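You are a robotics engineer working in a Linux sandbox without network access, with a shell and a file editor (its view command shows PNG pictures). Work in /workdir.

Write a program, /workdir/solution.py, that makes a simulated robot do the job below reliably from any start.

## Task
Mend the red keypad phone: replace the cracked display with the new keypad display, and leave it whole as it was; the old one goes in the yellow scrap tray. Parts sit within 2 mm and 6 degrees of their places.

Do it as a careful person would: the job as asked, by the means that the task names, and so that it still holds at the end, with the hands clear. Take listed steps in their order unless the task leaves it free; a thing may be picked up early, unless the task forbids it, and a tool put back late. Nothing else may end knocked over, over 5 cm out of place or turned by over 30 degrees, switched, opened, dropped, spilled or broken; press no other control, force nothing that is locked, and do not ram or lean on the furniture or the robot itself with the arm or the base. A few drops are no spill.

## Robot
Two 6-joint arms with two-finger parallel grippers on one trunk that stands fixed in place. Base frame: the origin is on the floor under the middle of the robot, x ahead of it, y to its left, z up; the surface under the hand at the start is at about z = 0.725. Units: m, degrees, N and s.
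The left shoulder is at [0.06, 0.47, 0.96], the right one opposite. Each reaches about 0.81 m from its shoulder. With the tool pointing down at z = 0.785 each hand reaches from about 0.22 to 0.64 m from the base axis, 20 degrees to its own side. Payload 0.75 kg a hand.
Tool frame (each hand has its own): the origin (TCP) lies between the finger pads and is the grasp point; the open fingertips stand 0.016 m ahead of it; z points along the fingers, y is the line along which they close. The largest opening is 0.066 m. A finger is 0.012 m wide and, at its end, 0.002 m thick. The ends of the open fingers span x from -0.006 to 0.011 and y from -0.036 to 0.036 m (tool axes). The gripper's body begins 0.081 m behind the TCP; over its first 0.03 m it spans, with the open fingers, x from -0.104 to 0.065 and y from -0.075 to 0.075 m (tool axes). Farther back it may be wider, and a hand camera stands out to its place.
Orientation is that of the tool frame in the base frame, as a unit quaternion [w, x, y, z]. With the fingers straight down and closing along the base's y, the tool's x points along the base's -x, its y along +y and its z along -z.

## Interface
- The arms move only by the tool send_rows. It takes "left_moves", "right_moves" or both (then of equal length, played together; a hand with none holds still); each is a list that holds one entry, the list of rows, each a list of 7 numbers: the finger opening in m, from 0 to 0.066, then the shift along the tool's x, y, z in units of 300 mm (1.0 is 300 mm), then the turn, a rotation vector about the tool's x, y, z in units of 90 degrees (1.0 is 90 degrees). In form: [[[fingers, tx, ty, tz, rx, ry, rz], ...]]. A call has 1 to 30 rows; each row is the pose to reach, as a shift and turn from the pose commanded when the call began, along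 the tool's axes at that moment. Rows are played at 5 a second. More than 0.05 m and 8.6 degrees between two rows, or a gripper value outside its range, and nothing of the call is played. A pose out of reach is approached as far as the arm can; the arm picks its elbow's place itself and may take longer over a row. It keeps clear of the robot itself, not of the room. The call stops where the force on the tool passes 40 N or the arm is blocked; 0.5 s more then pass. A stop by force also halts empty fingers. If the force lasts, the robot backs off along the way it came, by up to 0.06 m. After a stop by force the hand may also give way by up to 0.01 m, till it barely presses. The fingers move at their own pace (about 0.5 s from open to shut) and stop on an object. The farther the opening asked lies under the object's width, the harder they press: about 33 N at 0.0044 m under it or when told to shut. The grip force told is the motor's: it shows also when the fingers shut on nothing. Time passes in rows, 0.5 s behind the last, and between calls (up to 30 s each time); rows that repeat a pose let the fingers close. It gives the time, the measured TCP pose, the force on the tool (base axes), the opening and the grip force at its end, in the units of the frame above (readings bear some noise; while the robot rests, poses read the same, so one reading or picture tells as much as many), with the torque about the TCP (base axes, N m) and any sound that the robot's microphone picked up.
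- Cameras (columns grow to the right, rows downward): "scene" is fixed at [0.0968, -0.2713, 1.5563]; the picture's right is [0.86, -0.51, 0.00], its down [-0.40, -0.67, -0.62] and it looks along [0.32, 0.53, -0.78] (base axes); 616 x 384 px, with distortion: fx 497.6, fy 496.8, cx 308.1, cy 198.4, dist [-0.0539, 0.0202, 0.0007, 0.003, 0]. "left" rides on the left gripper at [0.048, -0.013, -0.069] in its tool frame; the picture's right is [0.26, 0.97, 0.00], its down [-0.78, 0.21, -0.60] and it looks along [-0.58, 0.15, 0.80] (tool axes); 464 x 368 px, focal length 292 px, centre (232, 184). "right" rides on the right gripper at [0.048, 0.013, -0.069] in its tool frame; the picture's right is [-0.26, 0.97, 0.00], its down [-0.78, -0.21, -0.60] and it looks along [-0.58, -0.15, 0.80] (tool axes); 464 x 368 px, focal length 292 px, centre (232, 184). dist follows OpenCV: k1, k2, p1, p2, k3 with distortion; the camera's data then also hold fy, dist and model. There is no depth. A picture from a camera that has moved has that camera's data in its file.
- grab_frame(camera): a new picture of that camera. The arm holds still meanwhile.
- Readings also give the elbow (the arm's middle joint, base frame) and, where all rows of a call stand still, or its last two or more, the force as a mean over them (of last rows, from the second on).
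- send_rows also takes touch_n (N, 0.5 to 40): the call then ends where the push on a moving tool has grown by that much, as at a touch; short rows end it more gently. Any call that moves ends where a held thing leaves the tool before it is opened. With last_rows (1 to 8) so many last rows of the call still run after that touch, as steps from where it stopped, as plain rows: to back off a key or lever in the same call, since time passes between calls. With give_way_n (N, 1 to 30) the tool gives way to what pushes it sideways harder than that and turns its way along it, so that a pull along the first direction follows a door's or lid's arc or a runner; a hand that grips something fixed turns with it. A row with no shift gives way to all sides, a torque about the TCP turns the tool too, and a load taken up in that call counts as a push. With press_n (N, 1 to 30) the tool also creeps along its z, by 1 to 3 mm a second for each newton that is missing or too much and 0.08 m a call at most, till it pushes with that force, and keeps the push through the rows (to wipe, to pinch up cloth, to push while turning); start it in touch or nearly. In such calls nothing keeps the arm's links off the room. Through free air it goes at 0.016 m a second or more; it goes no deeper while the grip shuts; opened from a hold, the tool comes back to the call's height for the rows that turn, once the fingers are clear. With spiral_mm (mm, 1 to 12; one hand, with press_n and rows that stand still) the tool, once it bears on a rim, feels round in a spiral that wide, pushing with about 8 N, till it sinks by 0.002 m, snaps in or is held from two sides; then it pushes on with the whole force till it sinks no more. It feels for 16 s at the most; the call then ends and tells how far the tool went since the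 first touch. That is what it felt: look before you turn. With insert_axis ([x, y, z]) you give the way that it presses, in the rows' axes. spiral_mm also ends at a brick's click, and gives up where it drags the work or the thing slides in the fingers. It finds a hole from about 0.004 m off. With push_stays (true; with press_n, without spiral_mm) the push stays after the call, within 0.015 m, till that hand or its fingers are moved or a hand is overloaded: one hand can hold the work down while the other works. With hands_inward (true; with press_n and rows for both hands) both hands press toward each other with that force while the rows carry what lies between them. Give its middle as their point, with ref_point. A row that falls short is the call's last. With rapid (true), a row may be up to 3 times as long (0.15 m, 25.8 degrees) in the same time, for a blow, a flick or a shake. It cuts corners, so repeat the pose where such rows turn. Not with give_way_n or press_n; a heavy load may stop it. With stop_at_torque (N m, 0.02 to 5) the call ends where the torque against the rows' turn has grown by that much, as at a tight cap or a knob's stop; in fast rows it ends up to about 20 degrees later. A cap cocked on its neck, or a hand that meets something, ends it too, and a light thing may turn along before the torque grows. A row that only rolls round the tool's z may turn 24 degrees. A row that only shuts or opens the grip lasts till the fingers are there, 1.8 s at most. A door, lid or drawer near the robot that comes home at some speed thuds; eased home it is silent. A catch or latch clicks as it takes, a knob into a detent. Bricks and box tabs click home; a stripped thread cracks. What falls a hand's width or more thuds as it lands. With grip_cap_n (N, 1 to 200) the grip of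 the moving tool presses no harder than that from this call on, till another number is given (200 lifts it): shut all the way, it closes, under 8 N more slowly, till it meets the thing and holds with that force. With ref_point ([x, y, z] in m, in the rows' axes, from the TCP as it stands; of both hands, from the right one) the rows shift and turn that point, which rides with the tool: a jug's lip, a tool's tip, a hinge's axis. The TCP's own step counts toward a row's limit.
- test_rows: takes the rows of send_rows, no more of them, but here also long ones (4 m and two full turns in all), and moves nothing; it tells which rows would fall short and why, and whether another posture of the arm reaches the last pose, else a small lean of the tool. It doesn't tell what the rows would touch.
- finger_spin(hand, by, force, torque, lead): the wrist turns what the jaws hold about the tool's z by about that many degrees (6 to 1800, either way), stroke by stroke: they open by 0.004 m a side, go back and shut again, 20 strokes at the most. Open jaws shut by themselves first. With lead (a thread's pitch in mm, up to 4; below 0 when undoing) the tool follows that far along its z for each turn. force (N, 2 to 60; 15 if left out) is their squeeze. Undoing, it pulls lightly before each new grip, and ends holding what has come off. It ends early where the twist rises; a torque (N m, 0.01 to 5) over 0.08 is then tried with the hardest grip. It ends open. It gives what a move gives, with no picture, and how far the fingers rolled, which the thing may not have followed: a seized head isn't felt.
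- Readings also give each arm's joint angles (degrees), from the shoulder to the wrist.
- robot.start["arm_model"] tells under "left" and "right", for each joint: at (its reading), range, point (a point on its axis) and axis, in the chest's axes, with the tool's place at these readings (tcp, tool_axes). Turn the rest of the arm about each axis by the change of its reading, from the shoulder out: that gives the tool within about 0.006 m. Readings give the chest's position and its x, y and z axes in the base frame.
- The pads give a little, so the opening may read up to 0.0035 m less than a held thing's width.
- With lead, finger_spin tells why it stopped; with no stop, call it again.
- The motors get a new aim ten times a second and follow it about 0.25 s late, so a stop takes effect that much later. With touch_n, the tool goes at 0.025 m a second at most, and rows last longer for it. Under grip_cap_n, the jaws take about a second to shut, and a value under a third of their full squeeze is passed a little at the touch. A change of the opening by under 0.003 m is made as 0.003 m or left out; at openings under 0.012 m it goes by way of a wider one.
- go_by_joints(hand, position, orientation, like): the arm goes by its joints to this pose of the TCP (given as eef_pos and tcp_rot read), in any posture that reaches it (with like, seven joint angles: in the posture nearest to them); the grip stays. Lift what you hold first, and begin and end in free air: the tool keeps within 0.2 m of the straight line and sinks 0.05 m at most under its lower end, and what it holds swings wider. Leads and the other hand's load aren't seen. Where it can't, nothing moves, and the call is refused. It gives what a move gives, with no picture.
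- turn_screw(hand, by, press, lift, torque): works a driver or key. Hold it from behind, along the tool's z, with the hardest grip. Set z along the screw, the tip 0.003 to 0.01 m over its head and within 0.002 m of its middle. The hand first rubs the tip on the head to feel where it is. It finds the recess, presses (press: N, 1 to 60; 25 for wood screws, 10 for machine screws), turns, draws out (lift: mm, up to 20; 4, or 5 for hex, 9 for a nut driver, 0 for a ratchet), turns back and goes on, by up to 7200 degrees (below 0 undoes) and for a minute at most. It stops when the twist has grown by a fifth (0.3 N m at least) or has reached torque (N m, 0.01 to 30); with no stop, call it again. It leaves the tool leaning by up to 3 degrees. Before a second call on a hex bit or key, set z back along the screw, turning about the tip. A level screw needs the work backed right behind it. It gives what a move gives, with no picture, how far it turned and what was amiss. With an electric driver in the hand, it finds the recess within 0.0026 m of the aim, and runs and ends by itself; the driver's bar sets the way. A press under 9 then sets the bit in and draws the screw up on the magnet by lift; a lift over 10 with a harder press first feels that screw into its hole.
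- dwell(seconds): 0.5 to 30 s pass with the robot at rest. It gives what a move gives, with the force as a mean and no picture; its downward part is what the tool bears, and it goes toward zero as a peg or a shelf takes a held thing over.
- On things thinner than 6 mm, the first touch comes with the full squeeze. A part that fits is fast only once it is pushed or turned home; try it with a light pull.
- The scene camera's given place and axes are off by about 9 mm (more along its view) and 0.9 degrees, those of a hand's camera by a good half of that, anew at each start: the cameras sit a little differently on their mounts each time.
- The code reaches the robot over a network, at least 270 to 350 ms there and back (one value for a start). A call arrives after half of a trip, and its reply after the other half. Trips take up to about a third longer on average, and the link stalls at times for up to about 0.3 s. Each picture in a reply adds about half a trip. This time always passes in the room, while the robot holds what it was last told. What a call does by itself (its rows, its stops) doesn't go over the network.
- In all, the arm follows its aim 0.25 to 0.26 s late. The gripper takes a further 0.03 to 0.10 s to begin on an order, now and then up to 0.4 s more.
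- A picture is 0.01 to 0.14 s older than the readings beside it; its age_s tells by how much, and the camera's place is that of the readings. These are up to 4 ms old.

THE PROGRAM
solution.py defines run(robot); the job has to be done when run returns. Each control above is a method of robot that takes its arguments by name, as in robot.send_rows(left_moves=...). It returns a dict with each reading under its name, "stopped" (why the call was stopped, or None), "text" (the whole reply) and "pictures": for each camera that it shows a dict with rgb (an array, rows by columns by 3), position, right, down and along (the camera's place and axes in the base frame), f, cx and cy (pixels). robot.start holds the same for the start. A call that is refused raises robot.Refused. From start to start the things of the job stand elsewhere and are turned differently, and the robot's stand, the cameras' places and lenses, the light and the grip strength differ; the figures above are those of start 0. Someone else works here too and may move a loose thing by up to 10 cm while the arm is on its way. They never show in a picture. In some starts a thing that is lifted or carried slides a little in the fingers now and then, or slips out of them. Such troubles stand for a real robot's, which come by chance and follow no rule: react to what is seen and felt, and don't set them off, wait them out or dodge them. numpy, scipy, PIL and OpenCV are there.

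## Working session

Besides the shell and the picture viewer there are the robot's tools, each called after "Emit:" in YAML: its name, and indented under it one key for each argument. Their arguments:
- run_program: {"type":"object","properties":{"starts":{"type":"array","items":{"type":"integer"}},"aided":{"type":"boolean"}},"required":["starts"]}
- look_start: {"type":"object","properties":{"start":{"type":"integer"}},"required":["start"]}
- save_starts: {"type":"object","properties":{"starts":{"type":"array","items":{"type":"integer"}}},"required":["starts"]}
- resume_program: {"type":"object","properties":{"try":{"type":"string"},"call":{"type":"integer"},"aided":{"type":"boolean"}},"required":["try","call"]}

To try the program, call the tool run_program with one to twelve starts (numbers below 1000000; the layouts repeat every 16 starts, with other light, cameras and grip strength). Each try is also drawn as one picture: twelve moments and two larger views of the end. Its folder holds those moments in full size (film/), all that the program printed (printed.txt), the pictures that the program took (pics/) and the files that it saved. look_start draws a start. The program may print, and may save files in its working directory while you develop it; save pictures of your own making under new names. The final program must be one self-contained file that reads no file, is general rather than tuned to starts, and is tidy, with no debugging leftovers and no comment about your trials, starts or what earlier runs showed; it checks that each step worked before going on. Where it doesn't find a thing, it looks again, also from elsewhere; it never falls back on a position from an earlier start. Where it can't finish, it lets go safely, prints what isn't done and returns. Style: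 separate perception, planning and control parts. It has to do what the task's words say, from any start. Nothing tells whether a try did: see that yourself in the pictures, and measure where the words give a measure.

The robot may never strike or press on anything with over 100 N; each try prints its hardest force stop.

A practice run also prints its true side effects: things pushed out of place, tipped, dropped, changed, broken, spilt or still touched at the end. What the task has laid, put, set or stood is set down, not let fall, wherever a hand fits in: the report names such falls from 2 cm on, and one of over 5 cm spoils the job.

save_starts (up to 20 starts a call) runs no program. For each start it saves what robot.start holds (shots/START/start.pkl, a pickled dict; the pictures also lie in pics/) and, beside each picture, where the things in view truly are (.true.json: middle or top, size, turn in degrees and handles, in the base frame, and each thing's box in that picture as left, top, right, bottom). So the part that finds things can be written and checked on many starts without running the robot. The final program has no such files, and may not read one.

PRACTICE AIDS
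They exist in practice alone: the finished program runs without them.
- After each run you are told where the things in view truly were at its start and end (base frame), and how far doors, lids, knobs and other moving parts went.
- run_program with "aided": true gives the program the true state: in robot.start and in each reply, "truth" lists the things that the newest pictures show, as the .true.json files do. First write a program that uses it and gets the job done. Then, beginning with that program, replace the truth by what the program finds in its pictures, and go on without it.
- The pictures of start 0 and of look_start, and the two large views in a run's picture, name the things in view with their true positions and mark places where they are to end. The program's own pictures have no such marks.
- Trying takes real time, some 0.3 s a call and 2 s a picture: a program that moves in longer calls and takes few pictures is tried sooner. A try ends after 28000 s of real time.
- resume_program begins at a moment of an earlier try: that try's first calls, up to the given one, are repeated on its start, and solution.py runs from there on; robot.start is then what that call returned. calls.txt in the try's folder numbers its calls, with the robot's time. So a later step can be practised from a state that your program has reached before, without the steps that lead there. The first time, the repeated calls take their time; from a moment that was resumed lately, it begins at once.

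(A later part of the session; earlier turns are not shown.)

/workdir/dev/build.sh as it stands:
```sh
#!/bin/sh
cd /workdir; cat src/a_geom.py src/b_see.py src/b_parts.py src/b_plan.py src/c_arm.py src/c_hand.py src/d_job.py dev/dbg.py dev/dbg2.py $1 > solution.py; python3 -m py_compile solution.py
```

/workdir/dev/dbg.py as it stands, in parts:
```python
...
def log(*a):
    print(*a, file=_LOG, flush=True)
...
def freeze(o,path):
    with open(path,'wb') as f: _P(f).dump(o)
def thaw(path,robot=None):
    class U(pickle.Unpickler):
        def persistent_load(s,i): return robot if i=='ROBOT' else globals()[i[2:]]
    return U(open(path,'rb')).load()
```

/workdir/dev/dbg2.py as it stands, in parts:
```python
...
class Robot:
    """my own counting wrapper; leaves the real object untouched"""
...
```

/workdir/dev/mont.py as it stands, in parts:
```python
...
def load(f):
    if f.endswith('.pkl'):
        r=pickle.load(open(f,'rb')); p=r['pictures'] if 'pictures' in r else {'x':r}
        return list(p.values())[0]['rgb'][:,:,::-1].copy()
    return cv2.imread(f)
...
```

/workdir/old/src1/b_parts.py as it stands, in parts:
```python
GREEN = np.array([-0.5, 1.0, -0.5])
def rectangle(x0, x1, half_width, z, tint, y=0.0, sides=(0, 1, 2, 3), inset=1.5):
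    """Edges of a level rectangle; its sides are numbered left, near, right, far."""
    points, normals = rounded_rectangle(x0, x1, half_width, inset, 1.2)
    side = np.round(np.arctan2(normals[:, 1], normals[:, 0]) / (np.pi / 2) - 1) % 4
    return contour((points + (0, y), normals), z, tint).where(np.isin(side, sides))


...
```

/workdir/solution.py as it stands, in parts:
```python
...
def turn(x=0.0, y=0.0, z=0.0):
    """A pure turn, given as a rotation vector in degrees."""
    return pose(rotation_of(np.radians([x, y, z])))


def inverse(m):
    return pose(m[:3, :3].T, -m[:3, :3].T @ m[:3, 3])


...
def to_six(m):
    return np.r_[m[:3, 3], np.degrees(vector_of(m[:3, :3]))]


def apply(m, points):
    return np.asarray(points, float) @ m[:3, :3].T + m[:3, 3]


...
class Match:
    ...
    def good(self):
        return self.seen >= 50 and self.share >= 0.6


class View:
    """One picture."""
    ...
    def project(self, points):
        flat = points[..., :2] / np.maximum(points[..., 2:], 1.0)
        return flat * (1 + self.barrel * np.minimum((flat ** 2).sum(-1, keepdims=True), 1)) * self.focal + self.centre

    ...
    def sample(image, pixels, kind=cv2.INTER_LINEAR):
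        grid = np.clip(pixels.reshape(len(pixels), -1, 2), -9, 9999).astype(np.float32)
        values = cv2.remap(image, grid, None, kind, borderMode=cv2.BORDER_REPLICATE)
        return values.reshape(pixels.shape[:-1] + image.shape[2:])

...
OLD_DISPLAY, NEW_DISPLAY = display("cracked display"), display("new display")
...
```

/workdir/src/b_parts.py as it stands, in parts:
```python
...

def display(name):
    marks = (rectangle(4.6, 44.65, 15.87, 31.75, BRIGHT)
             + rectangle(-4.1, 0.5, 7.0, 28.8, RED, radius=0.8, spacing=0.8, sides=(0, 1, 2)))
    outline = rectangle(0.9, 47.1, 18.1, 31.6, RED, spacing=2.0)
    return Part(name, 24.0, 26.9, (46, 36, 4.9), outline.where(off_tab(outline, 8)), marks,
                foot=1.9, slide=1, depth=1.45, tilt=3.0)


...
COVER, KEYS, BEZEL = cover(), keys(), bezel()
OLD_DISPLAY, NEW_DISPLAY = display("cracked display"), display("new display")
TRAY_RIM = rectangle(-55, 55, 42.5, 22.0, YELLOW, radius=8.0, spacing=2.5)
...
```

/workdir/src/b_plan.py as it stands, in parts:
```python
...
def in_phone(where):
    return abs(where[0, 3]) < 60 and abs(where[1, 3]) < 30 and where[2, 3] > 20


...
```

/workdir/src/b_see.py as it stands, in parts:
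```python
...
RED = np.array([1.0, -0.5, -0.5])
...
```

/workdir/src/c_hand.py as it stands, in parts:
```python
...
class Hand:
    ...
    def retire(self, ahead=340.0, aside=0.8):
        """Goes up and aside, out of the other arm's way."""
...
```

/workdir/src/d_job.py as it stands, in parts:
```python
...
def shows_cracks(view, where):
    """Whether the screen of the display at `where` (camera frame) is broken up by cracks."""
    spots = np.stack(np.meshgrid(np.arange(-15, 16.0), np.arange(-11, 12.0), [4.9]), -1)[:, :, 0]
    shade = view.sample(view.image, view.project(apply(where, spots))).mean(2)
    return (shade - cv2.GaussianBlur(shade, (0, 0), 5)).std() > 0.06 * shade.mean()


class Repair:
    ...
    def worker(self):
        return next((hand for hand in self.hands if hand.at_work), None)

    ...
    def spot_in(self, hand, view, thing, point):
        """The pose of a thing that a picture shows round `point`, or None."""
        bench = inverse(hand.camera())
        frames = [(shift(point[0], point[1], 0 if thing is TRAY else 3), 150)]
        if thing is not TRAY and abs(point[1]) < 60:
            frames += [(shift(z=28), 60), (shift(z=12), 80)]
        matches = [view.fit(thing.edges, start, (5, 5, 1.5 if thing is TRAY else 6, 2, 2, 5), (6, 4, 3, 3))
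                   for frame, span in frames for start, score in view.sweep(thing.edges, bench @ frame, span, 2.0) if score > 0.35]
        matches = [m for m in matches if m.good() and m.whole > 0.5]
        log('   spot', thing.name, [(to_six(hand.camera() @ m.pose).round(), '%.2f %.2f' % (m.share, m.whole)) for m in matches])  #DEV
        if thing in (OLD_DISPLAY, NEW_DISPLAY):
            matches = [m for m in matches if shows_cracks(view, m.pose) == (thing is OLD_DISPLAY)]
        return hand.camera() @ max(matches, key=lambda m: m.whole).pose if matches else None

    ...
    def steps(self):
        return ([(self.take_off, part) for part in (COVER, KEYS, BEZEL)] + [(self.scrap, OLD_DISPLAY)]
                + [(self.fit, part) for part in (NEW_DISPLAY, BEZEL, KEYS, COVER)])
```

View /workdir/tmp/a.png

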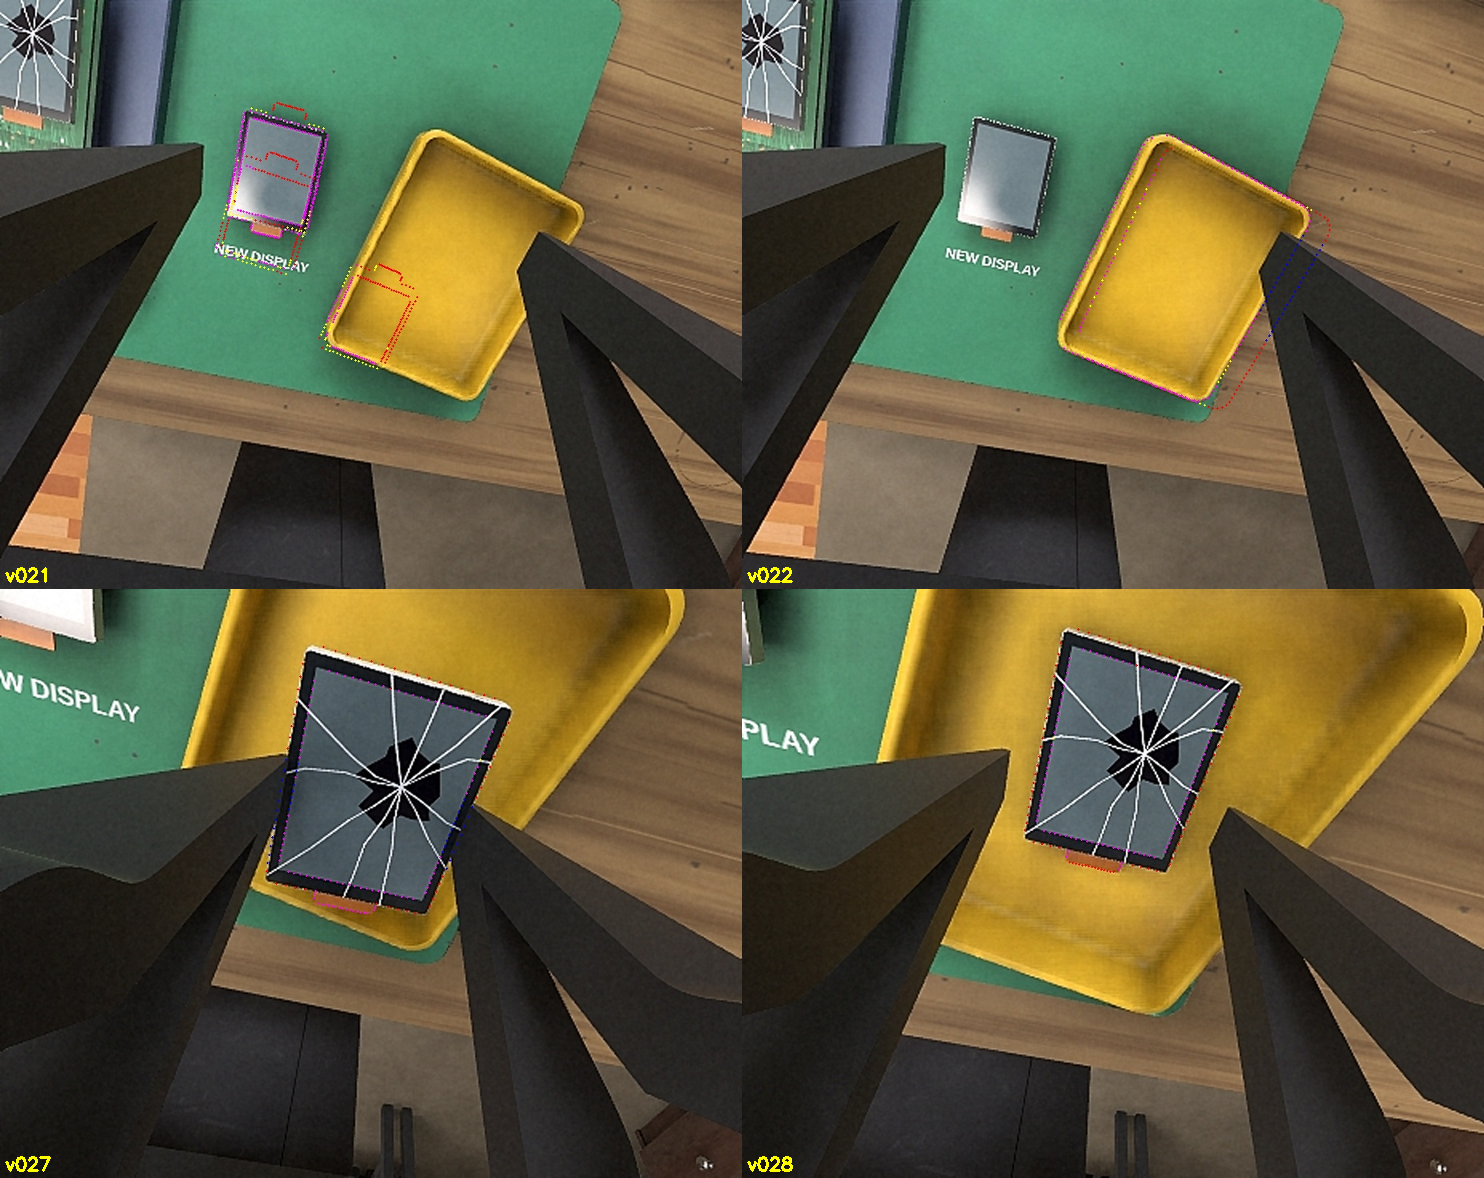

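```bash
cd /workdir; python3 - <<'E'
p='src/b_parts.py'; s=open(p).read()
s=s.replace('''def display(name):''','''def display(name, tint):''')
s=s.replace('''rectangle(-4.1, 0.5, 7.0, 28.8, RED, radius''','''rectangle(-4.1, 0.5, 7.0, 28.8, tint, radius''')
s=s.replace('''rectangle(0.9, 47.1, 18.1, 31.6, RED, spacing''','''rectangle(0.9, 47.1, 18.1, 31.6, tint, spacing''')
s=s.replace('''display("cracked display"), display("new display")''','''display("cracked display", -GREEN), display("new display", RED)''')
open(p,'w').write(s)
E
cat > dev/res.sh <<'E'
#!/bin/sh
# dev/res.sh RUN K [K2] : build a program that resumes at step K of RUN
cd /workdir
cat > tmp/m_res.py <<EOF
def run(robot):
    import traceback
    robot=Robot(robot)
    J,_N[0]=thaw('/workdir/runs/$1/s$2.state',robot)
    robot.calls=$(grep "^STEP $2 " runs/$1/log.txt | sed 's/.* call \([0-9]*\) .*/\1/')
    try:
        for k,(step,part) in list(enumerate(J.steps()))[$2:${3:-9}]:
            freeze((J,_N[0]),'s%d.state'%k); log('STEP',k,step.__name__,part.name,'call',robot.calls,'t',J.worker().arm.reply['time_s'])
            step(part)
        if ${3:-9}>8: J.worker().retire()
    except Exception: log(traceback.format_exc())
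EOF
dev/build.sh tmp/m_res.py; grep "^STEP $2 " runs/$1/log.txt
E
cat > dev/last.sh <<'E'
#!/bin/sh
cd /workdir; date; d=$(ls -d runs/* | tail -1); echo $d; cat $d/log.txt | cut -c1-${1:-170}
E
chmod +x dev/res.sh dev/last.sh; dev/res.sh 028_start3 3
```

```text
STEP 3 scrap cracked display call 70 t 103.5
```

Emit:
resume_program:
  try: "028_start3"
  call: 70
  aided: true

```text
start 3: the program ran to its end; ended at 145 s after 26 calls; force stops 0; side effects: none; picture: runs/029_start3/film.png
truly, at the start (base frame, m): new keypad display middle [0.367, 0.075, 0.738], turned -90.0 degrees; grey keypad middle [0.342, 0.17, 0.763], turned -90.0 degrees; keypad phone body middle [0.37, 0.17, 0.753], turned -90.0 degrees; steel display bezel middle [0.391, 0.17, 0.76], turned -90.0 degrees; red front cover middle [0.37, 0.17, 0.76], turned -90.0 degrees; cracked display middle [0.391, 0.17, 0.758], turned -90.0 degrees; scrap top [0.345, -0.014, 0.733], turned -102.0 degrees; yellow scrap tray middle [0.345, -0.014, 0.74], turned -102.0 degrees; phone vice middle [0.37, 0.17, 0.742], turned -90.0 degrees; green repair mat middle [0.37, 0.17, 0.73], turned -90.0 degrees; spare battery middle [0.55, 0.265, 0.727], turned -84.0 degrees; charger switch middle [0.525, -0.15, 0.747], turned to -12.0 degrees (shut -12.0, open 12.0); red screwdriver middle [0.57, 0.013, 0.732], turned -86.0 degrees; stand rest middle [0.653, 0.592, 0.764], turned to 0.0 degrees (shut -15.0, open 30.0); battery charger middle [0.57, -0.12, 0.737], turned -90.0 degrees; spare battery middle [0.562, 0.18, 0.727], turned -93.0 degrees
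truly, at the end (base frame, m): new keypad display middle [0.368, 0.075, 0.738], turned -90.0 degrees; white key board middle [0.373, 0.243, 0.732], turned -90.0 degrees; grey keypad middle [0.372, 0.243, 0.736], turned -90.0 degrees; keypad phone body middle [0.37, 0.17, 0.753], turned -90.0 degrees; steel display bezel middle [0.366, 0.372, 0.731], turned -90.0 degrees; red front cover middle [0.369, 0.312, 0.733], turned -90.0 degrees; cracked display middle [0.343, -0.015, 0.735], turned -90.0 degrees; scrap top [0.345, -0.014, 0.733], turned -102.0 degrees; yellow scrap tray middle [0.345, -0.014, 0.74], turned -102.0 degrees; phone vice middle [0.37, 0.17, 0.742], turned -90.0 degrees; green repair mat middle [0.37, 0.17, 0.73], turned -90.0 degrees; red screwdriver middle [0.57, 0.013, 0.732], turned -86.0 degrees; charger switch middle [0.525, -0.15, 0.747], turned to -12.0 degrees (shut -12.0, open 12.0); battery charger middle [0.57, -0.12, 0.737], turned -90.0 degrees; spare battery middle [0.574, 0.095, 0.727], turned -88.0 degrees; spare battery middle [0.562, 0.18, 0.727], turned -93.0 degrees
truly, parts that move: charger switch turns from -12 (shut) to 12 (open) degrees: -12 at the start, -12 to -12 on the way, -12 at the end; stand rest turns from -15 (shut) to 30 (open) degrees: 0 at the start, 0 to 0 on the way, 0 at the end
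```

```bash
cd /workdir; dev/last.sh
```

```text
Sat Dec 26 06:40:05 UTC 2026
runs/029_start3
STEP 3 scrap cracked display call 70 t 103.5
   plan cost 0.0 left spare [102] clear [88]
   spot new display [(array([ -1., -95.,   9.,  -1.,   0.,  -0.]), '0.94 0.94'), (array([  0., -95.,   9.,   0.,   1., 180.]), '0.70 0.70')]
   plan cost 0.0 left spare [102] clear [88]
   spot scrap tray [(array([ -27., -185.,   -0.,    1.,    1.,  -12.]), '0.87 0.77'), (array([ -27., -185.,   -0.,    1.,   -1.,  168.]), '0.87 0.77'), (array([ -29., -19
   plan cost 4.1 left spare [173, 48] clear [62, 16]
PICK cracked display left 3
    v023 cracked off [ 0.4  -0.11 -0.03 -0.32  0.18  0.04] 0.97 181 / 0.98 222 dpred [ 0.12 -0.04  0.01]
        settle [ 0.45  1.77 -0.97  0.17 -0.04  0.08]
        settle [ 0.73 -0.94 -0.21 -0.16 -0.28 -0.27]
    v024 cracked off [ 0.43 -0.11 -0.09 -0.27  0.23 -0.  ] 0.97 182 / 0.97 203 dpred [-0.09 -0.03  0.02]
        settle [ 0.57  0.56  0.61 -0.05  0.    0.03]
        settle [-0.04  1.57 -0.35  0.29  0.12 -0.07]
        settle [ 0.09  0.33 -0.18  0.07 -0.    0.26]
    v025 cracked off [ 0.34 -0.07 -0.1  -0.17  0.15 -0.01] 0.97 182 / 0.93 149 dpred [-0.1   0.33 -0.08]
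    v026 cracked off [-0.45  0.96  9.38  0.22 -0.04  0.93] 0.98 146 / 0.98 159 dpred [-0.39 -0.41  0.03]
        grasp [ 0.82  0.12  2.2   0.29 -3.15 -0.98] op 34.9 F [ 0.3 -1.1 -0.7]
   plan cost 1.8 left spare [47] clear [18]
    v027 cracked at [ -30.85 -183.75   44.78    1.12    1.38    0.28] 0.97 145
        grasp [ 0.87  0.13  2.31  0.49 -3.14 -0.96] op 34.9 F [-0.9  3.6 -0.5]
        settle [-0.42 -0.88 -0.13 -0.28 -0.17 -0.15]
        down [ 0.25 -0.33  1.8  -0.05 -0.06  0.08] [-0.1 -0.9  3.7]
    v028 cracked at [ -26.09 -185.16    5.9     0.11    0.03    0.25] 0.98 184
STEP 4 fit new display call 96 t 144.5
   plan cost 20.6 left spare [126, 130, 121] clear [13, 91, 97]
   plan cost 20.6 left spare [139, 130, 121] clear [13, 91, 97]
   plan cost 20.6 left spare [121, 130, 121] clear [12, 91, 97]
   plan cost 20.6 left spare [133, 130, 121] clear [13, 91, 97]
   plan cost 20.6 left spare [115, 130, 121] clear [12, 91, 97]
   plan cost 20.6 left spare [127, 130, 121] clear [13, 91, 97]
   plan cost 14.5 left spare [122, 147, 138] clear [6, 79, 85]
   plan cost 14.6 left spare [135, 147, 138] clear [6, 79, 85]
   plan cost 0.0 left spare [97, 187, 179] clear [82, 55, 59]
   plan cost 0.0 left spare [108, 187, 179] clear [82, 55, 59]
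   plan cost 0.0 left spare [83, 187, 179] clear [92, 55, 59]
   plan cost 0.0 left spare [94, 187, 179] clear [92, 55, 59]
   plan cost 0.0 left spare [106, 187, 179] clear [92, 55, 59]
   plan cost 13.1 left spare [27, 222, 216] clear [87, 38, 41]
   plan cost 6.3 left spare [29, 209, 202] clear [92, 44, 47]
   plan cost 2.1 left spare [37, 202, 195] clear [95, 47, 51]
   plan cost 0.2 left spare [43, 195, 187] clear [99, 51, 55]
   plan cost 0.0 left spare [49, 187, 179] clear [102, 55, 59]
   plan cost 0.0 left spare [61, 187, 179] clear [102, 55, 59]
   plan cost 0.0 left spare [72, 187, 179] clear [102, 55, 59]
   plan cost 0.0 left spare [84, 187, 179] clear [102, 55, 59]
   plan cost 0.0 left spare [96, 187, 179] clear [102, 55, 59]
   plan cost 21.5 left spare [26, 234, 228] clear [93, 34, 36]
   plan cost 10.9 left spare [25, 216, 209] clear [99, 41, 44]
   plan cost 4.9 left spare [33, 209, 202] clear [102, 44, 47]
   plan cost 1.5 left spare [39, 202, 195] clear [105, 47, 51]
   plan cost 0.2 left spare [45, 195, 187] clear [108, 51, 55]
   plan cost 0.0 left spare [51, 187, 179] clear [112, 55, 59]
   plan cost 0.0 left spare [62, 187, 179] clear [112, 55, 59]
   plan cost 0.0 left spare [74, 187, 179] clear [112, 55, 59]
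   plan cost 0.0 left spare [85, 187, 179] clear [112, 55, 59]
   plan cost 0.0 left spare [96, 187, 179] clear [111, 55, 59]
Traceback (most recent call last):
  File "solution.py", line 1225, in run
    step(part)
    ~~~~^^^^^^
  File "solution.py", line 1146, in fit
    hand = self.pick_up(part, self.plan.fitting)
  File "solution.py", line 1123, in pick_up
    self.park(part)
    ~~~~~~~~~^^^^^^
  File "solution.py", line 1110, in park
    plan = self.planned(self.plan.parking, part, self.locate(part))
  File "solution.py", line 1064, in planned
    result = plan(*arguments)
  File "solution.py", line 613, in parking
    return self.cheapest(
           ~~~~~~~~~~~~~^
  File "solution.py", line 577, in cheapest
    for cost, hand, tips, result in options]
                                    ^^^^^^^
  File "solution.py", line 614, in <genexpr>
    (cost + far, grip.hand, [where @ grip.tip, spot @ grip.tip] + back * self.at_seat(part, grip.tip), (grip, spot))
                                                                  ~~~~~^~~~~~~~~~~~~~~~~~~~~~~~~~~~~~
TypeError: can't multiply sequence by non-int of type 'numpy.bool'
```

```bash
cd /workdir; cat dev/off.py; cat > tmp/t1.py <<'E'
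import os; os.chdir('/workdir/tmp')
exec(open('/workdir/solution.py').read().split('import threading')[0])
J,n=thaw('/workdir/runs/029_start3/s4.state')
for k,v in J.places.items(): print(k.name,to_six(v))
for run,name,where in (('029_start3','v021',J.places[NEW_DISPLAY]),('029_start3','v028',J.places[OLD_DISPLAY]),('029_start3','v023',OLD_DISPLAY.seat)):
    d=pickle.load(open(f'/workdir/runs/{run}/{name}.pkl','rb')); v=View(d['pictures']['left'])
    cam=d['tip']@inverse(d['mount'])
    for w in (where,where@turn(z=180)):
        spots = np.stack(np.meshgrid(np.arange(-15, 16.0), np.arange(-11, 12.0), [4.9]), -1)[:, :, 0]
        shade = v.sample(v.image, v.project(apply(inverse(cam)@w, spots))).mean(2)
        print(name,(shade - cv2.GaussianBlur(shade, (0, 0), 5)).std()/shade.mean(), (shade - cv2.GaussianBlur(shade, (0, 0), 1.5)).std()/shade.mean(), shade.mean())
E
python3 tmp/t1.py
```

```text
import os,sys,glob
os.chdir('/workdir/tmp')
for f in ('../src/a_geom.py','../src/b_see.py','../src/b_parts.py','../dev/dbg.py'): exec(open(f).read())
os.chdir('/workdir')
def getv(f):
    d=pickle.load(open(glob.glob(f)[0],'rb')); v=View(list(d['pictures'].values())[0]); v.d=d
    v.M=d['mount']@inverse(d['tip']); v.name=os.path.basename(glob.glob(f)[0]); return v
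def rect(v,z,x0,x1,y0,y1,s=8,M=None,d=10,gain=1):
    M=v.M if M is None else M
    xs=np.arange(x1,x0,-1/s); ys=np.arange(y1,y0,-1/s)
    X,Y=np.meshgrid(xs,ys,indexing='ij'); uv=v.project(apply(M,np.stack([X,Y,X*0+z],-1)))
    im=cv2.remap(v.rgb[:,:,::-1],uv[...,0].astype(np.float32),uv[...,1].astype(np.float32),cv2.INTER_CUBIC)
    im=np.clip(im*float(gain),0,255).astype(np.uint8)
    for x in range(int(np.ceil(x0/d))*d,int(x1)+1,d):
        r=int(round((x1-x)*s)); cv2.line(im,(0,r),(10,r),(255,255,0),1); cv2.putText(im,str(x),(12,r+4),0,0.4,(255,255,0),1)
        for y in range(int(np.ceil(y0/d))*d,int(y1)+1,d): cv2.circle(im,(int(round((y1-y)*s)),r),1,(255,0,255),-1)
    for y in range(int(np.ceil(y0/d))*d,int(y1)+1,d):
        u=int(round((y1-y)*s)); cv2.line(im,(u,0),(u,10),(255,255,0),1); cv2.putText(im,str(y),(u-10,22),0,0.4,(255,255,0),1)
    return im
def tile(ims,cols,out='tmp/m.png'):
    H=max(i.shape[0] for i in ims); W=max(i.shape[1] for i in ims)
    ims=[cv2.copyMakeBorder(i,0,H-i.shape[0],0,W-i.shape[1],cv2.BORDER_CONSTANT) for i in ims]
    while len(ims)%cols: ims.append(ims[0]*0)
    cv2.imwrite(out,np.vstack([np.hstack(ims[i:i+cols]) for i in range(0,len(ims),cols)]))
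cover [  1.16 141.77  -0.03   0.03   0.07   0.15]
keypad with the key board [ 1.05 72.85 -0.22 -0.14 -0.02 -0.2 ]
bezel [  0.77 203.52  -0.32   0.43   0.04  -0.12]
cracked display [ -26.09 -185.16    5.9     0.11    0.03    0.25]
new display [  0.01 -94.61   8.63   0.26   0.86 179.82]
scrap tray [ -26.77 -184.69   -0.24    1.      0.83  -11.66]
v021 0.056939237 0.0136292195 143.87837
v021 0.056939237 0.013629217 143.87837
v028 0.37980425 0.3159356 81.20172
v028 0.37980422 0.31593558 81.20173
v023 0.3305212 0.26273248 103.92328
v023 0.3305212 0.26273248 103.92328
```

```bash
cd /workdir; python3 - <<'E'
p='src/d_job.py'; s=open(p).read()
s=s.replace("cv2.GaussianBlur(shade, (0, 0), 5)).std() > 0.06 * shade.mean()","cv2.GaussianBlur(shade, (0, 0), 1.5)).std() > 0.05 * shade.mean()")
s=s.replace('''        matches = [m for m in matches if m.good() and m.whole > 0.5]
''','''        matches = [m for m in matches if m.good() and m.whole > 0.5 and not any(
            other.whole > m.whole and np.linalg.norm((other.pose - m.pose)[:3, 3]) < 25 for other in matches)]
''')
open(p,'w').write(s)
p='src/b_plan.py'; s=open(p).read()
s=s.replace("return abs(where[0, 3]) < 60 and abs(where[1, 3]) < 30 and where[2, 3] > 20","return bool(abs(where[0, 3]) < 60 and abs(where[1, 3]) < 30 and where[2, 3] > 20)")
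open(p,'w').write(s)
E
cat > tmp/t1.py <<'E'
import os; os.chdir('/workdir/tmp')
exec(open('/workdir/solution.py').read().split('import threading')[0])
J,n=thaw('/workdir/runs/029_start3/s4.state')
J.places[NEW_DISPLAY]=J.places[NEW_DISPLAY]@turn(z=180)
class Robot: pass
J.robot=Robot()
for h in J.hands: h.robot=h.arm.robot=J.robot
freeze((J,n),'/workdir/runs/029_start3/s4.state')
E
python3 tmp/t1.py; dev/res.sh 029_start3 4; head -3 runs/029_start3/calls.txt; tail -2 runs/029_start3/calls.txt
```

```text
STEP 4 fit new display call 96 t 144.5
1 2.6 s go_by_joints
2 5.3 s go_by_joints
3 7.0 s send_rows
95 144.5 s send_rows
96 144.8 s grab_frame
```

Emit:
resume_program:
  try: "029_start3"
  call: 96
  aided: true

```text
start 3: the program ran to its end; ended at 463 s after 207 calls; force stops 0; side effects: none; picture: runs/030_start3/film.png
truly, at the start (base frame, m): new keypad display middle [0.367, 0.075, 0.738], turned -90.0 degrees; grey keypad middle [0.342, 0.17, 0.763], turned -90.0 degrees; keypad phone body middle [0.37, 0.17, 0.753], turned -90.0 degrees; steel display bezel middle [0.391, 0.17, 0.76], turned -90.0 degrees; red front cover middle [0.37, 0.17, 0.76], turned -90.0 degrees; cracked display middle [0.391, 0.17, 0.758], turned -90.0 degrees; scrap top [0.345, -0.014, 0.733], turned -102.0 degrees; yellow scrap tray middle [0.345, -0.014, 0.74], turned -102.0 degrees; phone vice middle [0.37, 0.17, 0.742], turned -90.0 degrees; green repair mat middle [0.37, 0.17, 0.73], turned -90.0 degrees; spare battery middle [0.55, 0.265, 0.727], turned -84.0 degrees; charger switch middle [0.525, -0.15, 0.747], turned to -12.0 degrees (shut -12.0, open 12.0); red screwdriver middle [0.57, 0.013, 0.732], turned -86.0 degrees; stand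 rest middle [0.653, 0.592, 0.764], turned to 0.0 degrees (shut -15.0, open 30.0); battery charger middle [0.57, -0.12, 0.737], turned -90.0 degrees; spare battery middle [0.562, 0.18, 0.727], turned -93.0 degrees
truly, at the end (base frame, m): new keypad display middle [0.392, 0.169, 0.758], turned -89.0 degrees; grey keypad middle [0.343, 0.169, 0.763], turned -90.0 degrees; keypad phone body middle [0.371, 0.169, 0.753], turned -90.0 degrees; steel display bezel middle [0.393, 0.169, 0.76], turned -88.0 degrees; red front cover middle [0.371, 0.169, 0.76], turned -90.0 degrees; cracked display middle [0.343, -0.015, 0.735], turned -90.0 degrees; phone vice middle [0.371, 0.169, 0.742], turned -90.0 degrees; heat knob middle [0.563, -0.457, 0.761], turned to 0.0 degrees (shut 0.0, open 120.0); green repair mat middle [0.37, 0.17, 0.73], turned -90.0 degrees; spare battery middle [0.55, 0.265, 0.727], turned -84.0 degrees; spare battery middle [0.562, 0.18, 0.727], turned -93.0 degrees; battery charger middle [0.57, -0.12, 0.737], turned -90.0 degrees; stand rest middle [0.653, 0.592, 0.764], turned to 0.0 degrees (shut -15.0, open 30.0); yellow cleaning sponge middle [0.665, 0.215, 0.733]; yellow scrap tray middle [0.345, -0.014, 0.74], turned -102.0 degrees; spare battery middle [0.574, 0.095, 0.727], turned -88.0 degrees
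truly, parts that move: charger switch turns from -12 (shut) to 12 (open) degrees: -12 at the start, -12 to -12 on the way, -12 at the end; stand rest turns from -15 (shut) to 30 (open) degrees: 0 at the start, 0 to 0 on the way, 0 at the end; heat knob turns from 0 (shut) to 120 (open) degrees: 0 at the start, 0 to 0 on the way, 0 at the end
```

```bash
cd /workdir; dev/last.sh
```

```text
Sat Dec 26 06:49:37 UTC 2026
runs/030_start3
STEP 4 fit new display call 96 t 144.5
   plan cost 0.0 left spare [129, 187, 179] clear [32, 55, 59]
PICK new display left 9
    v029 new dis at [ -0.89 -94.96   8.47  -0.47  -0.14   0.06] 1.00 187
    v030 new dis at [ -1.07 -95.2    8.53  -0.45   0.     0.15] 1.00 187
        settle [-0.6   1.66 -2.24  0.38 -0.08  0.08]
        settle [ 0.77 -0.62  1.35 -0.41 -0.2  -0.22]
    v031 new dis at [ -0.81 -95.44   8.28  -0.49   0.    -0.03] 1.00 187
        settle [ 0.19  1.28 -0.13  0.05 -0.21  0.12]
    v032 new dis at [ -0.88 -95.33   8.11  -0.45   0.01   0.01] 1.00 187
    v033 new dis at [ -1.51 -94.15  19.81   2.36   0.18  -0.11] 1.00 150
        grasp [ 0.01  0.05  1.77 -2.31 -9.12  0.26] op 34.9 F [ 0.9 -0.6 -1. ]
    v034 new dis off [-2.06  0.15 21.56  0.58  3.04 -0.15] 0.99 149 / 0.98 148 dpred [ 0.07 -0.08 -0.06]
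        grasp [-0.03  0.01  1.58 -2.91 -8.99  0.3 ] op 34.9 F [-0.5 -0.9 -1.1]
    v035 new dis off [-2.15  2.28 10.98  0.19  3.05  0.01] 0.97 146 / 1.00 133 dpred [ 0.71 -0.5   0.33]
        grasp [-0.04  0.01  1.58 -2.85 -9.01  0.25] op 34.9 F [ 0.2 -0.6  0.1]
        settle [-0.25  1.39  0.03  0.21 -0.08 -0.1 ]
        settle [0.7  0.38 0.04 0.2  0.04 0.12]
    v036 new dis off [-1.59  1.1   5.38  0.48  2.97  0.09] 0.99 148 / 0.98 126 dpred [-0.71  0.68 -0.39]
        grasp [-0.06 -0.02  1.5  -3.14 -8.84  0.32] op 34.9 F [ 0.2  0.1 -0.3]
    v037 new dis off [-2.65 -0.34  1.04 -0.26  3.    0.11] 0.95 142 / 0.98 124 dpred [-0.06 -0.1   0.07]
        grasp [-0.02  0.01  1.58 -2.85 -8.79  0.3 ] op 34.9 F [-5.4  3.7  5.2]
      ends [ 2.32  2.16 -0.08 -0.24]
    v038 new dis off [-0.09  0.37  1.24  0.18 -0.21 -0.15] 0.98 146 / 0.98 130 dpred [-0.18  0.28 -0.07]
        grasp [-0.08 -0.01  1.45 -2.93 -8.53  0.21] op 34.9 F [ 1.6 -2.6  3.9]
      ends [1.1  1.21 1.26 1.38]
    v039 new dis off [-4.88 -0.42 20.33  0.33  3.47 -0.09] 0.95 141 / 0.99 143 dpred [-0.24 -0.23 -0.14]
        grasp [-0.05 -0.    1.5  -2.98 -8.58  0.26] op 34.9 F [ 0.6 -0.9 -0.4]
    v040 new dis off [-1.87  1.08  9.93  0.08  3.14  0.01] 0.97 146 / 0.98 128 dpred [0.2  0.09 0.  ]
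        grasp [-0.05  0.01  1.51 -2.81 -8.64  0.24] op 34.9 F [ 1.1 -0.3 -0.8]
        settle [ 0.72  0.13  0.45 -0.15 -0.1   0.12]
    v041 new dis off [-1.09  0.09  6.32 -0.05  2.85  0.1 ] 0.92 137 / 0.99 130 dpred [-0.24 -0.06  0.19]
        grasp [-0.07 -0.01  1.48 -2.87 -8.58  0.25] op 34.9 F [-0.5  0.  -0.4]
    v042 new dis off [-1.1  -0.37  1.02  0.11  2.46  0.16] 0.84 125 / 0.97 125 dpred [ 0.03 -0.09  0.24]
        grasp [-0.08 -0.02  1.43 -2.94 -7.99  0.24] op 34.9 F [-6.2  3.   6.9]
      ends [ 1.97  2.05 -0.    0.07]
    v043 new dis off [-0.68 -0.52  1.2  -0.11 -0.28 -0.53] 0.83 124 / 0.97 125 dpred [ 0.07  0.07 -0.42]
        grasp [-0.1  -0.01  1.4  -3.02 -7.75  0.21] op 34.9 F [ 0.1 -2.8  5.4]
      ends [1.12 1.06 1.35 1.28]
    v044 new dis off [-0.59  0.81 22.01 -0.21  3.32  0.33] 0.99 147 / 1.00 150 dpred [ 0.02  0.   -0.02]
        grasp [-0.05  0.01  1.51 -2.84 -7.88  0.24] op 34.9 F [-0.3  0.5 -0.1]
    v045 new dis off [-2.55  0.19 10.43  0.16  2.95 -0.1 ] 0.97 145 / 0.99 129 dpred [-0.23  0.42 -0.04]
        grasp [-0.06  0.01  1.46 -2.88 -7.81  0.24] op 34.9 F [-0.1  0.5  0. ]
        settle [ 1.06 -2.15  1.35 -0.19 -0.17 -0.12]
        settle [ 0.14 -1.07  0.67  0.03 -0.05  0.01]
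        settle [-1.14  0.14 -0.12  0.14  0.19 -0.11]
        settle [ 0.89 -1.    0.03 -0.31 -0.28 -0.12]
    v046 new dis off [-0.44 -1.32  5.82 -0.31  2.57 -0.05] 0.87 129 / 0.98 126 dpred [ 0.21 -0.33  0.03]
        grasp [-0.11 -0.01  1.36 -2.87 -7.71  0.25] op 34.9 F [ 0.5  0.6 -0.4]
    v047 new dis off [-0.01  0.04  0.96 -0.12  2.72  0.07] 0.99 148 / 0.98 129 dpred [-0.07 -0.07  0.23]
        grasp [-0.04  0.03  1.51 -2.65 -7.35  0.17] op 34.9 F [-4.3  2.7  4.4]
      ends [ 2.08  2.01 -0.1  -0.17]
    v048 new dis off [ 0.08  0.83  1.04  0.07  0.13 -0.19] 0.97 145 / 1.00 133 dpred [-0.04  0.06 -0.04]
        grasp [-0.06  0.02  1.47 -2.65 -7.3   0.17] op 34.9 F [ 0.3 -2.1  3.7]
      ends [1.07 1.12 0.97 1.01]
    v049 new dis off [-1.32  1.12 20.74 -0.01  3.27  0.33] 0.99 148 / 0.99 146 dpred [ 0.21 -0.33 -0.15]
        grasp [-0.08  0.02  1.43 -2.67 -7.3   0.18] op 34.9 F [-0.1 -0.9  0.5]
    v050 new dis off [-2.02  1.91 11.11  0.19  3.05 -0.06] 0.96 144 / 0.99 134 dpred [ 0.36 -0.17  0.16]
        grasp [-0.08  0.02  1.44 -2.72 -7.24  0.16] op 34.9 F [-2.   0.3  0.1]
        settle [ 0.87 -0.74 -0.47 -0.26 -0.19  0.04]
    v051 new dis off [-1.46 -0.39  5.37 -0.17  2.91  0.15] 0.93 140 / 0.99 129 dpred [-0.76  0.35  0.16]
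        grasp [-0.1   0.01  1.41 -2.72 -7.19  0.17] op 34.9 F [-0.1 -0.1 -0.1]
    v052 new dis off [ 0.15 -0.34  1.02  0.11  2.84  0.06] 0.94 141 / 0.97 125 dpred [-0.18 -0.17 -0.01]
        grasp [-0.04  0.04  1.52 -2.5  -6.93  0.16] op 34.9 F [-5.7  2.   5.6]
      ends [ 2.12  2.19 -0.15 -0.08]
    v053 new dis off [ 0.09 -0.14  0.87  0.08 -0.44 -0.26] 0.97 144 / 0.98 130 dpred [-0.2   0.33  0.13]
        grasp [-0.07  0.03  1.45 -2.43 -6.59  0.1 ] op 34.9 F [-0.6 -2.   6. ]
      ends [0.67 0.72 1.02 1.07]
    v054 new dis off [ 0.05 -0.2   0.19 -0.03 -0.34  0.04] 0.98 184 / 1.00 219 dpred [-0.05 -0.2  -0.47]
      ends [0.06 0.04 0.34 0.32]
STEP 5 fit bezel call 160 t 244.5
   plan cost 0.0 left spare [322, 187, 179] clear [30, 56, 60]
PICK bezel left 9
    v055 bezel at [ -0.86 203.06  -1.55   0.46  -0.37  -0.15] 1.00 246
    v056 bezel at [ -0.75 203.11  -1.53   0.4   -0.53  -0.17] 1.00 246
        settle [ 1.84 -0.85  0.76  0.08 -0.14  0.07]
        settle [-0.83  0.68 -0.22  0.31  0.2   0.21]
    v057 bezel at [ -1.64 203.88  -1.53   0.41  -0.22   0.1 ] 0.92 226
        settle [ 0.94  1.26  0.95 -0.03 -0.28  0.14]
        settle [-0.3   0.01 -0.35 -0.09  0.45  0.01]
    v058 bezel at [ -0.72 202.83  -1.44   0.26  -0.47  -0.07] 0.91 223
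    v059 bezel at [  2.61 201.28  12.8   -1.1   -1.12   0.25] 0.96 208
        grasp [-1.16  0.12 -0.08  0.49 -8.22  0.12] op 41.0 F [ 0.9 -0.6 -0.3]
    v060 bezel off [-0.91  1.44 17.67  0.02  3.74 -0.16] 0.91 197 / 0.99 141 dpred [ 0.83 -0.05  0.23]
        grasp [-1.16  0.08  0.07  0.61 -8.29  0.06] op 41.0 F [-0.4  0.6  0.2]
    v061 bezel off [ 2.31 -0.77 10.76 -0.02  3.31 -0.06] 0.92 200 / 0.99 160 dpred [ 0.13  0.11 -0.04]
        grasp [-1.09  0.13  0.13  0.41 -8.19  0.12] op 41.0 F [ 1.4 -0.7  0.7]
        settle [-0.82  0.76 -1.08 -0.01  0.18 -0.17]
    v062 bezel off [ 1.11  0.81  6.26  0.31  3.2  -0.23] 0.85 185 / 0.97 144 dpred [0.24 0.07 0.02]
        grasp [-1.16  0.16 -0.06  0.24 -8.14  0.17] op 41.0 F [-0.4  0.6 -0.1]
    v063 bezel off [ 0.38 -0.48  1.61 -0.26  2.54  0.07] 0.88 191 / 0.98 158 dpred [-0.04  0.26  0.19]
        grasp [-1.17  0.13 -0.03  0.39 -8.09  0.16] op 41.0 F [ 3.7 -2.1  2.9]
      ends [2.85 2.66 0.56 0.37]
    v064 bezel off [ 0.23 -0.53  1.19  0.24 -0.37 -0.38] 0.82 178 / 0.98 160 dpred [-0.19  0.15 -0.04]
        grasp [-1.13  0.1   0.08  0.21 -7.98  0.16] op 41.0 F [ 2.  -0.2  7.1]
      ends [0.94 1.11 1.27 1.45]
    v065 bezel off [ 0.63  0.17  1.61  0.6  -0.35  0.83] 0.92 227 / 0.99 200 dpred [ 0.09 -0.33 -0.1 ]
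      ends [1.23 1.66 1.55 1.99]
        settle [-0.42 -1.3  -1.4   0.13  0.03 -0.11]
        settle [-0.63 -1.43 -1.51  0.01  0.02 -0.  ]
        settle [ 0.5   0.9  -1.2   0.12 -0.09  0.13]
        settle [-0.43 -0.38 -0.09  0.15 -0.21 -0.22]
    v066 bezel off [ 0.44 -0.    1.3  -0.02  0.05  1.66] 0.86 166 / 0.98 154 dpred [-0.78 -0.23 -0.25]
      press 5 [-3.1  1.1  7.6] [-0.67 -1.1   0.48 -0.6   0.18  0.49]
      press 10 [-2.7  1.9 14.2] [-0.65 -1.13  0.1  -0.5   0.17  0.85]
      TEXT ['heard: snap']
      press 15 [-1.8 -0.5 16.7] [-1.01 -1.18 -1.01 -0.62  0.29  0.83]
      press 20 [-2.1 -0.3 20.7] [-1.05 -1.16 -1.2  -0.51  0.41  0.84]
      press 25 [-1.  -3.1 30.9] [-0.95 -1.35 -1.5  -0.52  0.41  0.96]
    v067 bezel off [-0.04 -0.07 -0.09 -0.04 -0.15  1.86] 0.97 206 / 0.97 167 dpred [0.19 0.15 0.01]
      ends [-0.14 -0.17 -0.   -0.04]
STEP 6 fit keypad with the key board call 200 t 304.0
   plan cost 3.1 left spare [238, 208, 200] clear [40, 13, 19]
PICK keypad with the key board left 3
    v068 keypad  at [ 0.59 73.37 -0.22 -0.22 -0.2  -0.28] 0.96 175
    v069 keypad  at [-0.31 73.95 -0.2  -0.05  0.13 -0.3 ] 0.96 175
        settle [ 0.93 -0.32  1.52 -0.14 -0.28 -0.04]
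    v070 keypad  at [ 0.64 73.24 -0.41 -0.12 -0.07 -0.35] 0.96 175
        settle [-0.6   0.16  0.04 -0.15 -0.05 -0.1 ]
    v071 keypad  at [ 0.72 72.95 -0.48 -0.11 -0.13 -0.4 ] 0.96 175
    v072 keypad  at [ 0.45 73.9  12.25  0.38  0.06 -0.07] 0.96 138
        grasp [-0.65  0.1   2.06 -0.31 -2.98 -0.03] op 37.4 F [ 1.1 -0.8 -0.6]
    v073 keypad  off [-3.78 -0.28 19.23 -0.34  3.14 -0.17] 0.95 138 / 1.00 69 dpred [ 0.   -0.24  0.12]
        grasp [-0.64  0.12  2.09 -0.07 -2.94 -0.01] op 37.4 F [ 0.4 -0.1 -0.1]
    v074 keypad  off [-2.43  1.23 10.85  0.15  3.6   0.33] 0.95 138 / 1.00 63 dpred [-0.03  0.09  0.11]
        grasp [-0.58  0.11  2.04  0.01 -3.37  0.03] op 37.4 F [-0.7  0.2  0.4]
        settle [ 1.65  0.51  0.03  0.07 -0.11 -0.12]
        settle [ 0.58 -1.7   0.18 -0.38 -0.23 -0.01]
        settle [-0.32 -0.18  0.15  0.07  0.12 -0.01]
    v075 keypad  off [-1.61 -0.18  5.71  0.13  2.82  0.1 ] 0.81 117 / 1.00 68 dpred [ 0.24 -0.01 -0.02]
        grasp [-0.65  0.1   2.04 -0.1  -3.   -0.02] op 37.4 F [ 0.2 -0.8 -0.3]
    v076 keypad  off [ 0.44  0.19  0.74 -0.22  2.19 -0.31] 0.78 112 / 1.00 80 dpred [0.06 0.14 0.1 ]
        grasp [-0.69  0.12  1.99  0.06 -1.9  -0.03] op 37.4 F [-5.4  3.1  4.8]
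      ends [ 1.64  1.49 -0.01 -0.15]
    v077 keypad  off [ 0.45 -0.01  0.04  0.03 -0.45 -0.72] 0.87 124 / 0.97 88 dpred [-0.1  -0.13 -0.09]
        grasp [-0.75  0.11  1.99  0.04 -1.48  0.  ] op 37.4 F [ 0.6 -3.5  4.7]
      ends [-0.13 -0.12  0.2   0.22]
    v078 keypad  off [ 0.26  0.03 -0.04 -0.38 -0.37 -0.6 ] 0.95 174 / 1.00 121 dpred [-0.43  0.01 -0.05]
      ends [-0.06 -0.31  0.22 -0.03]
STEP 7 fit cover call 227 t 343.3
   plan cost 0.0 left spare [294, 203, 198] clear [31, 32, 35]
PICK cover left 9
    v079 cover at [  0.07 142.46  -0.27  -0.    -0.07   0.1 ] 0.94 239
    v080 cover at [  0.07 142.3   -0.66  -0.17   0.02   0.08] 0.93 225
        settle [-1.01  0.48 -1.18  0.2   0.24  0.15]
    v081 cover at [ -0.12 142.11  -0.54  -0.15   0.01   0.11] 0.93 222
        settle [ 1.25 -1.43  0.55 -0.35 -0.14  0.19]
        settle [-2.24  1.33 -0.78  0.26  0.19  0.02]
        settle [-0.02 -0.71  0.17 -0.1   0.1  -0.25]
    v082 cover at [  0.01 142.4   -0.71  -0.09   0.04   0.01] 0.93 221
    v083 cover at [  2.47 141.2   13.81  -0.26  -0.47   0.41] 0.93 199
        grasp [-0.1   0.08  2.58  0.12 -8.98 -0.1 ] op 47.4 F [ 0.2  0.2 -0.7]
    v084 cover off [ 0.65 -0.5  19.71  0.13  2.04  0.04] 0.90 193 / 1.00 22 dpred [ 0.12 -0.15 -0.15]
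        grasp [-0.04  0.07  2.6   0.19 -8.88 -0.11] op 47.4 F [ 0.  -2.1 -1. ]
    v085 cover off [ 1.52  0.88 11.1   0.14  2.06 -0.09] 0.91 196 / 1.00 53 dpred [-0.28  0.14 -0.13]
        grasp [-0.09  0.07  2.56  0.09 -8.91 -0.11] op 47.4 F [ 0.9 -1.  -1. ]
        settle [-0.16 -0.05  0.19  0.03  0.05 -0.1 ]
    v086 cover off [ 1.84 -0.16  6.72  0.03  2.05 -0.03] 0.91 195 / 1.00 65 dpred [ 0.4  -0.1   0.23]
        grasp [-0.1   0.08  2.56  0.06 -8.94 -0.09] op 47.4 F [0.  0.5 1. ]
    v087 cover off [-0.21 -0.05  1.46  0.16  1.39 -0.04] 0.92 198 / 1.00 66 dpred [-0.07  0.26  0.18]
        grasp [-0.07  0.09  2.52  0.03 -8.36 -0.09] op 47.4 F [ 3.3 -2.1  1.8]
      ends [2.75 2.88 0.03 0.16]
    v088 cover off [-0.12 -0.28  1.15  0.23 -0.02 -0.25] 0.93 201 / 1.00 66 dpred [-0.22 -0.29 -0.07]
        grasp [-0.11  0.09  2.49 -0.02 -8.31 -0.1 ] op 47.4 F [ 1.6 -0.7  7.4]
      ends [1.04 1.23 1.08 1.27]
    v089 cover off [ 1.    0.16 20.37 -0.29  2.17 -0.09] 0.91 195 / 1.00 21 dpred [ 0.13 -0.36 -0.21]
        grasp [-0.07  0.07  2.55  0.23 -8.29 -0.11] op 47.4 F [-0.3  0.4  0. ]
    v090 cover off [ 2.05 -0.47 11.24  0.06  1.86 -0.05] 0.91 195 / 1.00 42 dpred [ 0.17  0.26 -0.24]
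        grasp [-0.14  0.08  2.52  0.14 -8.35 -0.11] op 47.4 F [ 1.  -0.1 -0.8]
        settle [-0.78  0.59  0.17  0.28  0.21 -0.05]
    v091 cover off [ 0.82  0.52  6.33  0.42  2.2  -0.05] 0.90 194 / 1.00 66 dpred [ 0.01 -0.09 -0.18]
        grasp [-0.13  0.07  2.48  0.01 -8.32 -0.1 ] op 47.4 F [-0.7  0.9 -0.4]
    v092 cover off [-0.06 -0.14  1.54 -0.3   1.43 -0.01] 0.91 196 / 1.00 65 dpred [-0.01  0.44 -0.12]
        grasp [-0.11  0.08  2.48  0.06 -7.95 -0.09] op 47.4 F [ 3.6 -0.8  1.2]
      ends [3.06 2.81 0.27 0.02]
    v093 cover off [-0.14 -0.4   1.18  0.02  0.08 -0.36] 0.93 200 / 1.00 66 dpred [ 0.13 -0.29  0.17]
        grasp [-0.11  0.09  2.48  0.   -7.9  -0.08] op 47.4 F [ 2.7 -1.1  6. ]
      ends [1.25 1.26 1.09 1.11]
    v094 cover off [ 2.64 -0.62 20.8  -0.13  1.87  0.06] 0.88 190 / 1.00 21 dpred [ 0.09 -0.03 -0.1 ]
        grasp [-0.19  0.07  2.48  0.12 -7.97 -0.09] op 47.4 F [ 2.  -0.5 -1. ]
    v095 cover off [ 1.63  0.85 11.91 -0.02  1.79 -0.14] 0.91 196 / 1.00 45 dpred [-0.15  0.01 -0.06]
        grasp [-0.17  0.08  2.49  0.14 -7.9  -0.11] op 47.4 F [ 0.1 -0.7 -0.2]
        settle [-0.93  0.22 -0.71 -0.15  0.14  0.08]
    v096 cover off [ 0.57  0.32  5.7  -0.06  2.17  0.08] 0.91 196 / 1.00 64 dpred [-0.08  0.09  0.07]
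        grasp [-0.16  0.08  2.46  0.05 -7.94 -0.1 ] op 47.4 F [ 0.6 -1.4 -0.6]
    v097 cover off [-0.05 -0.34  1.44 -0.05  0.89  0.07] 0.91 196 / 1.00 65 dpred [-0.06  0.07 -0.14]
        grasp [-0.21  0.09  2.39  0.06 -6.94 -0.06] op 47.4 F [ 3.  -2.8 -0.1]
      ends [2.33 2.29 0.59 0.55]
    v098 cover off [-0.2  -0.1   1.25  0.2   0.14 -0.2 ] 0.93 199 / 1.00 66 dpred [ 0.16 -0.11  0.05]
        grasp [-0.22  0.09  2.37  0.03 -6.91 -0.06] op 47.4 F [ 1.6 -0.7  5.2]
      ends [1.31 1.47 1.03 1.19]
    v099 cover off [ 1.56  0.95 19.93 -0.08  2.01 -0.02] 0.91 196 / 1.00 21 dpred [-0.17 -0.49  0.04]
        grasp [-0.21  0.08  2.44  0.29 -6.94 -0.08] op 47.4 F [ 0.1 -1.  -0.8]
    v100 cover off [ 1.34  0.55 10.79  0.22  2.22 -0.11] 0.91 195 / 1.00 42 dpred [ 1.23 -0.49  0.1 ]
        grasp [-0.27  0.08  2.41  0.22 -6.91 -0.08] op 47.4 F [-0.4  0.3 -0.4]
        settle [ 1.01  0.1   0.04 -0.11 -0.26  0.11]
        settle [-0.07 -0.38 -0.93  0.11  0.21 -0.23]
    v101 cover off [ 1.45 -0.57  5.46  0.19  2.29 -0.22] 0.90 194 / 1.00 65 dpred [-0.04 -0.19  0.08]
        grasp [-0.25  0.09  2.4   0.15 -6.96 -0.05] op 47.4 F [ 0.7 -0.6 -0.1]
    v102 cover off [ 0.03  0.    1.94 -0.24  1.98 -0.03] 0.92 197 / 1.00 66 dpred [ 0.21  0.38 -0.09]
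        grasp [-0.21  0.09  2.39  0.12 -6.84 -0.06] op 47.4 F [ 4.7 -3.2 -1.7]
      ends [ 3.97  3.77  0.11 -0.09]
    v103 cover off [ 0.07 -0.27  1.31 -0.2  -0.17 -0.52] 0.95 204 / 1.00 65 dpred [ 0.39 -0.03  0.12]
        grasp [-0.24  0.09  2.38  0.1  -6.85 -0.05] op 47.4 F [ 2.6 -1.4  4.1]
      ends [1.23 1.06 1.56 1.39]
    v104 cover off [ 0.37 -0.17  1.36  0.06  0.03 -0.38] 0.97 231 / 1.00 87 dpred [-0.87 -0.58 -0.15]
      ends [1.37 1.42 1.31 1.36]
        settle [-1.39  1.3   0.63 -0.03  0.13  0.3 ]
        settle [ 0.05  0.92 -0.06  0.1   0.02  0.08]
        settle [-1.    0.14  0.02 -0.    0.14 -0.39]
    v105 cover off [ 0.34 -0.05  1.3   0.08  0.19 -0.42] 0.93 200 / 1.00 63 dpred [1.13 0.79 0.14]
      press 5 [-4.4  5.4 12.4] [ 0.85  0.14  0.48  0.08 -0.08  0.21]
      press 10 [-1.4  3.2 14.7] [0.71 0.07 0.39 0.19 0.04 0.22]
      TEXT ['heard: snap']
      press 15 [-0.3  2.9 19.3] [ 0.27  0.47 -0.61  0.18  0.16  0.33]
      press 20 [ 0.4  3.6 25.5] [ 0.33  0.34 -0.79  0.31  0.04  0.34]
      press 25 [-0.5  2.5 31.1] [ 0.32  0.2  -1.    0.19  0.04  0.33]
    v106 cover off [ 0.17  0.01  0.09 -0.06  0.06  0.11] 0.94 206 / 1.00 69 dpred [-1.2   0.65 -0.29]
      ends [0.18 0.13 0.06 0.  ]
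```

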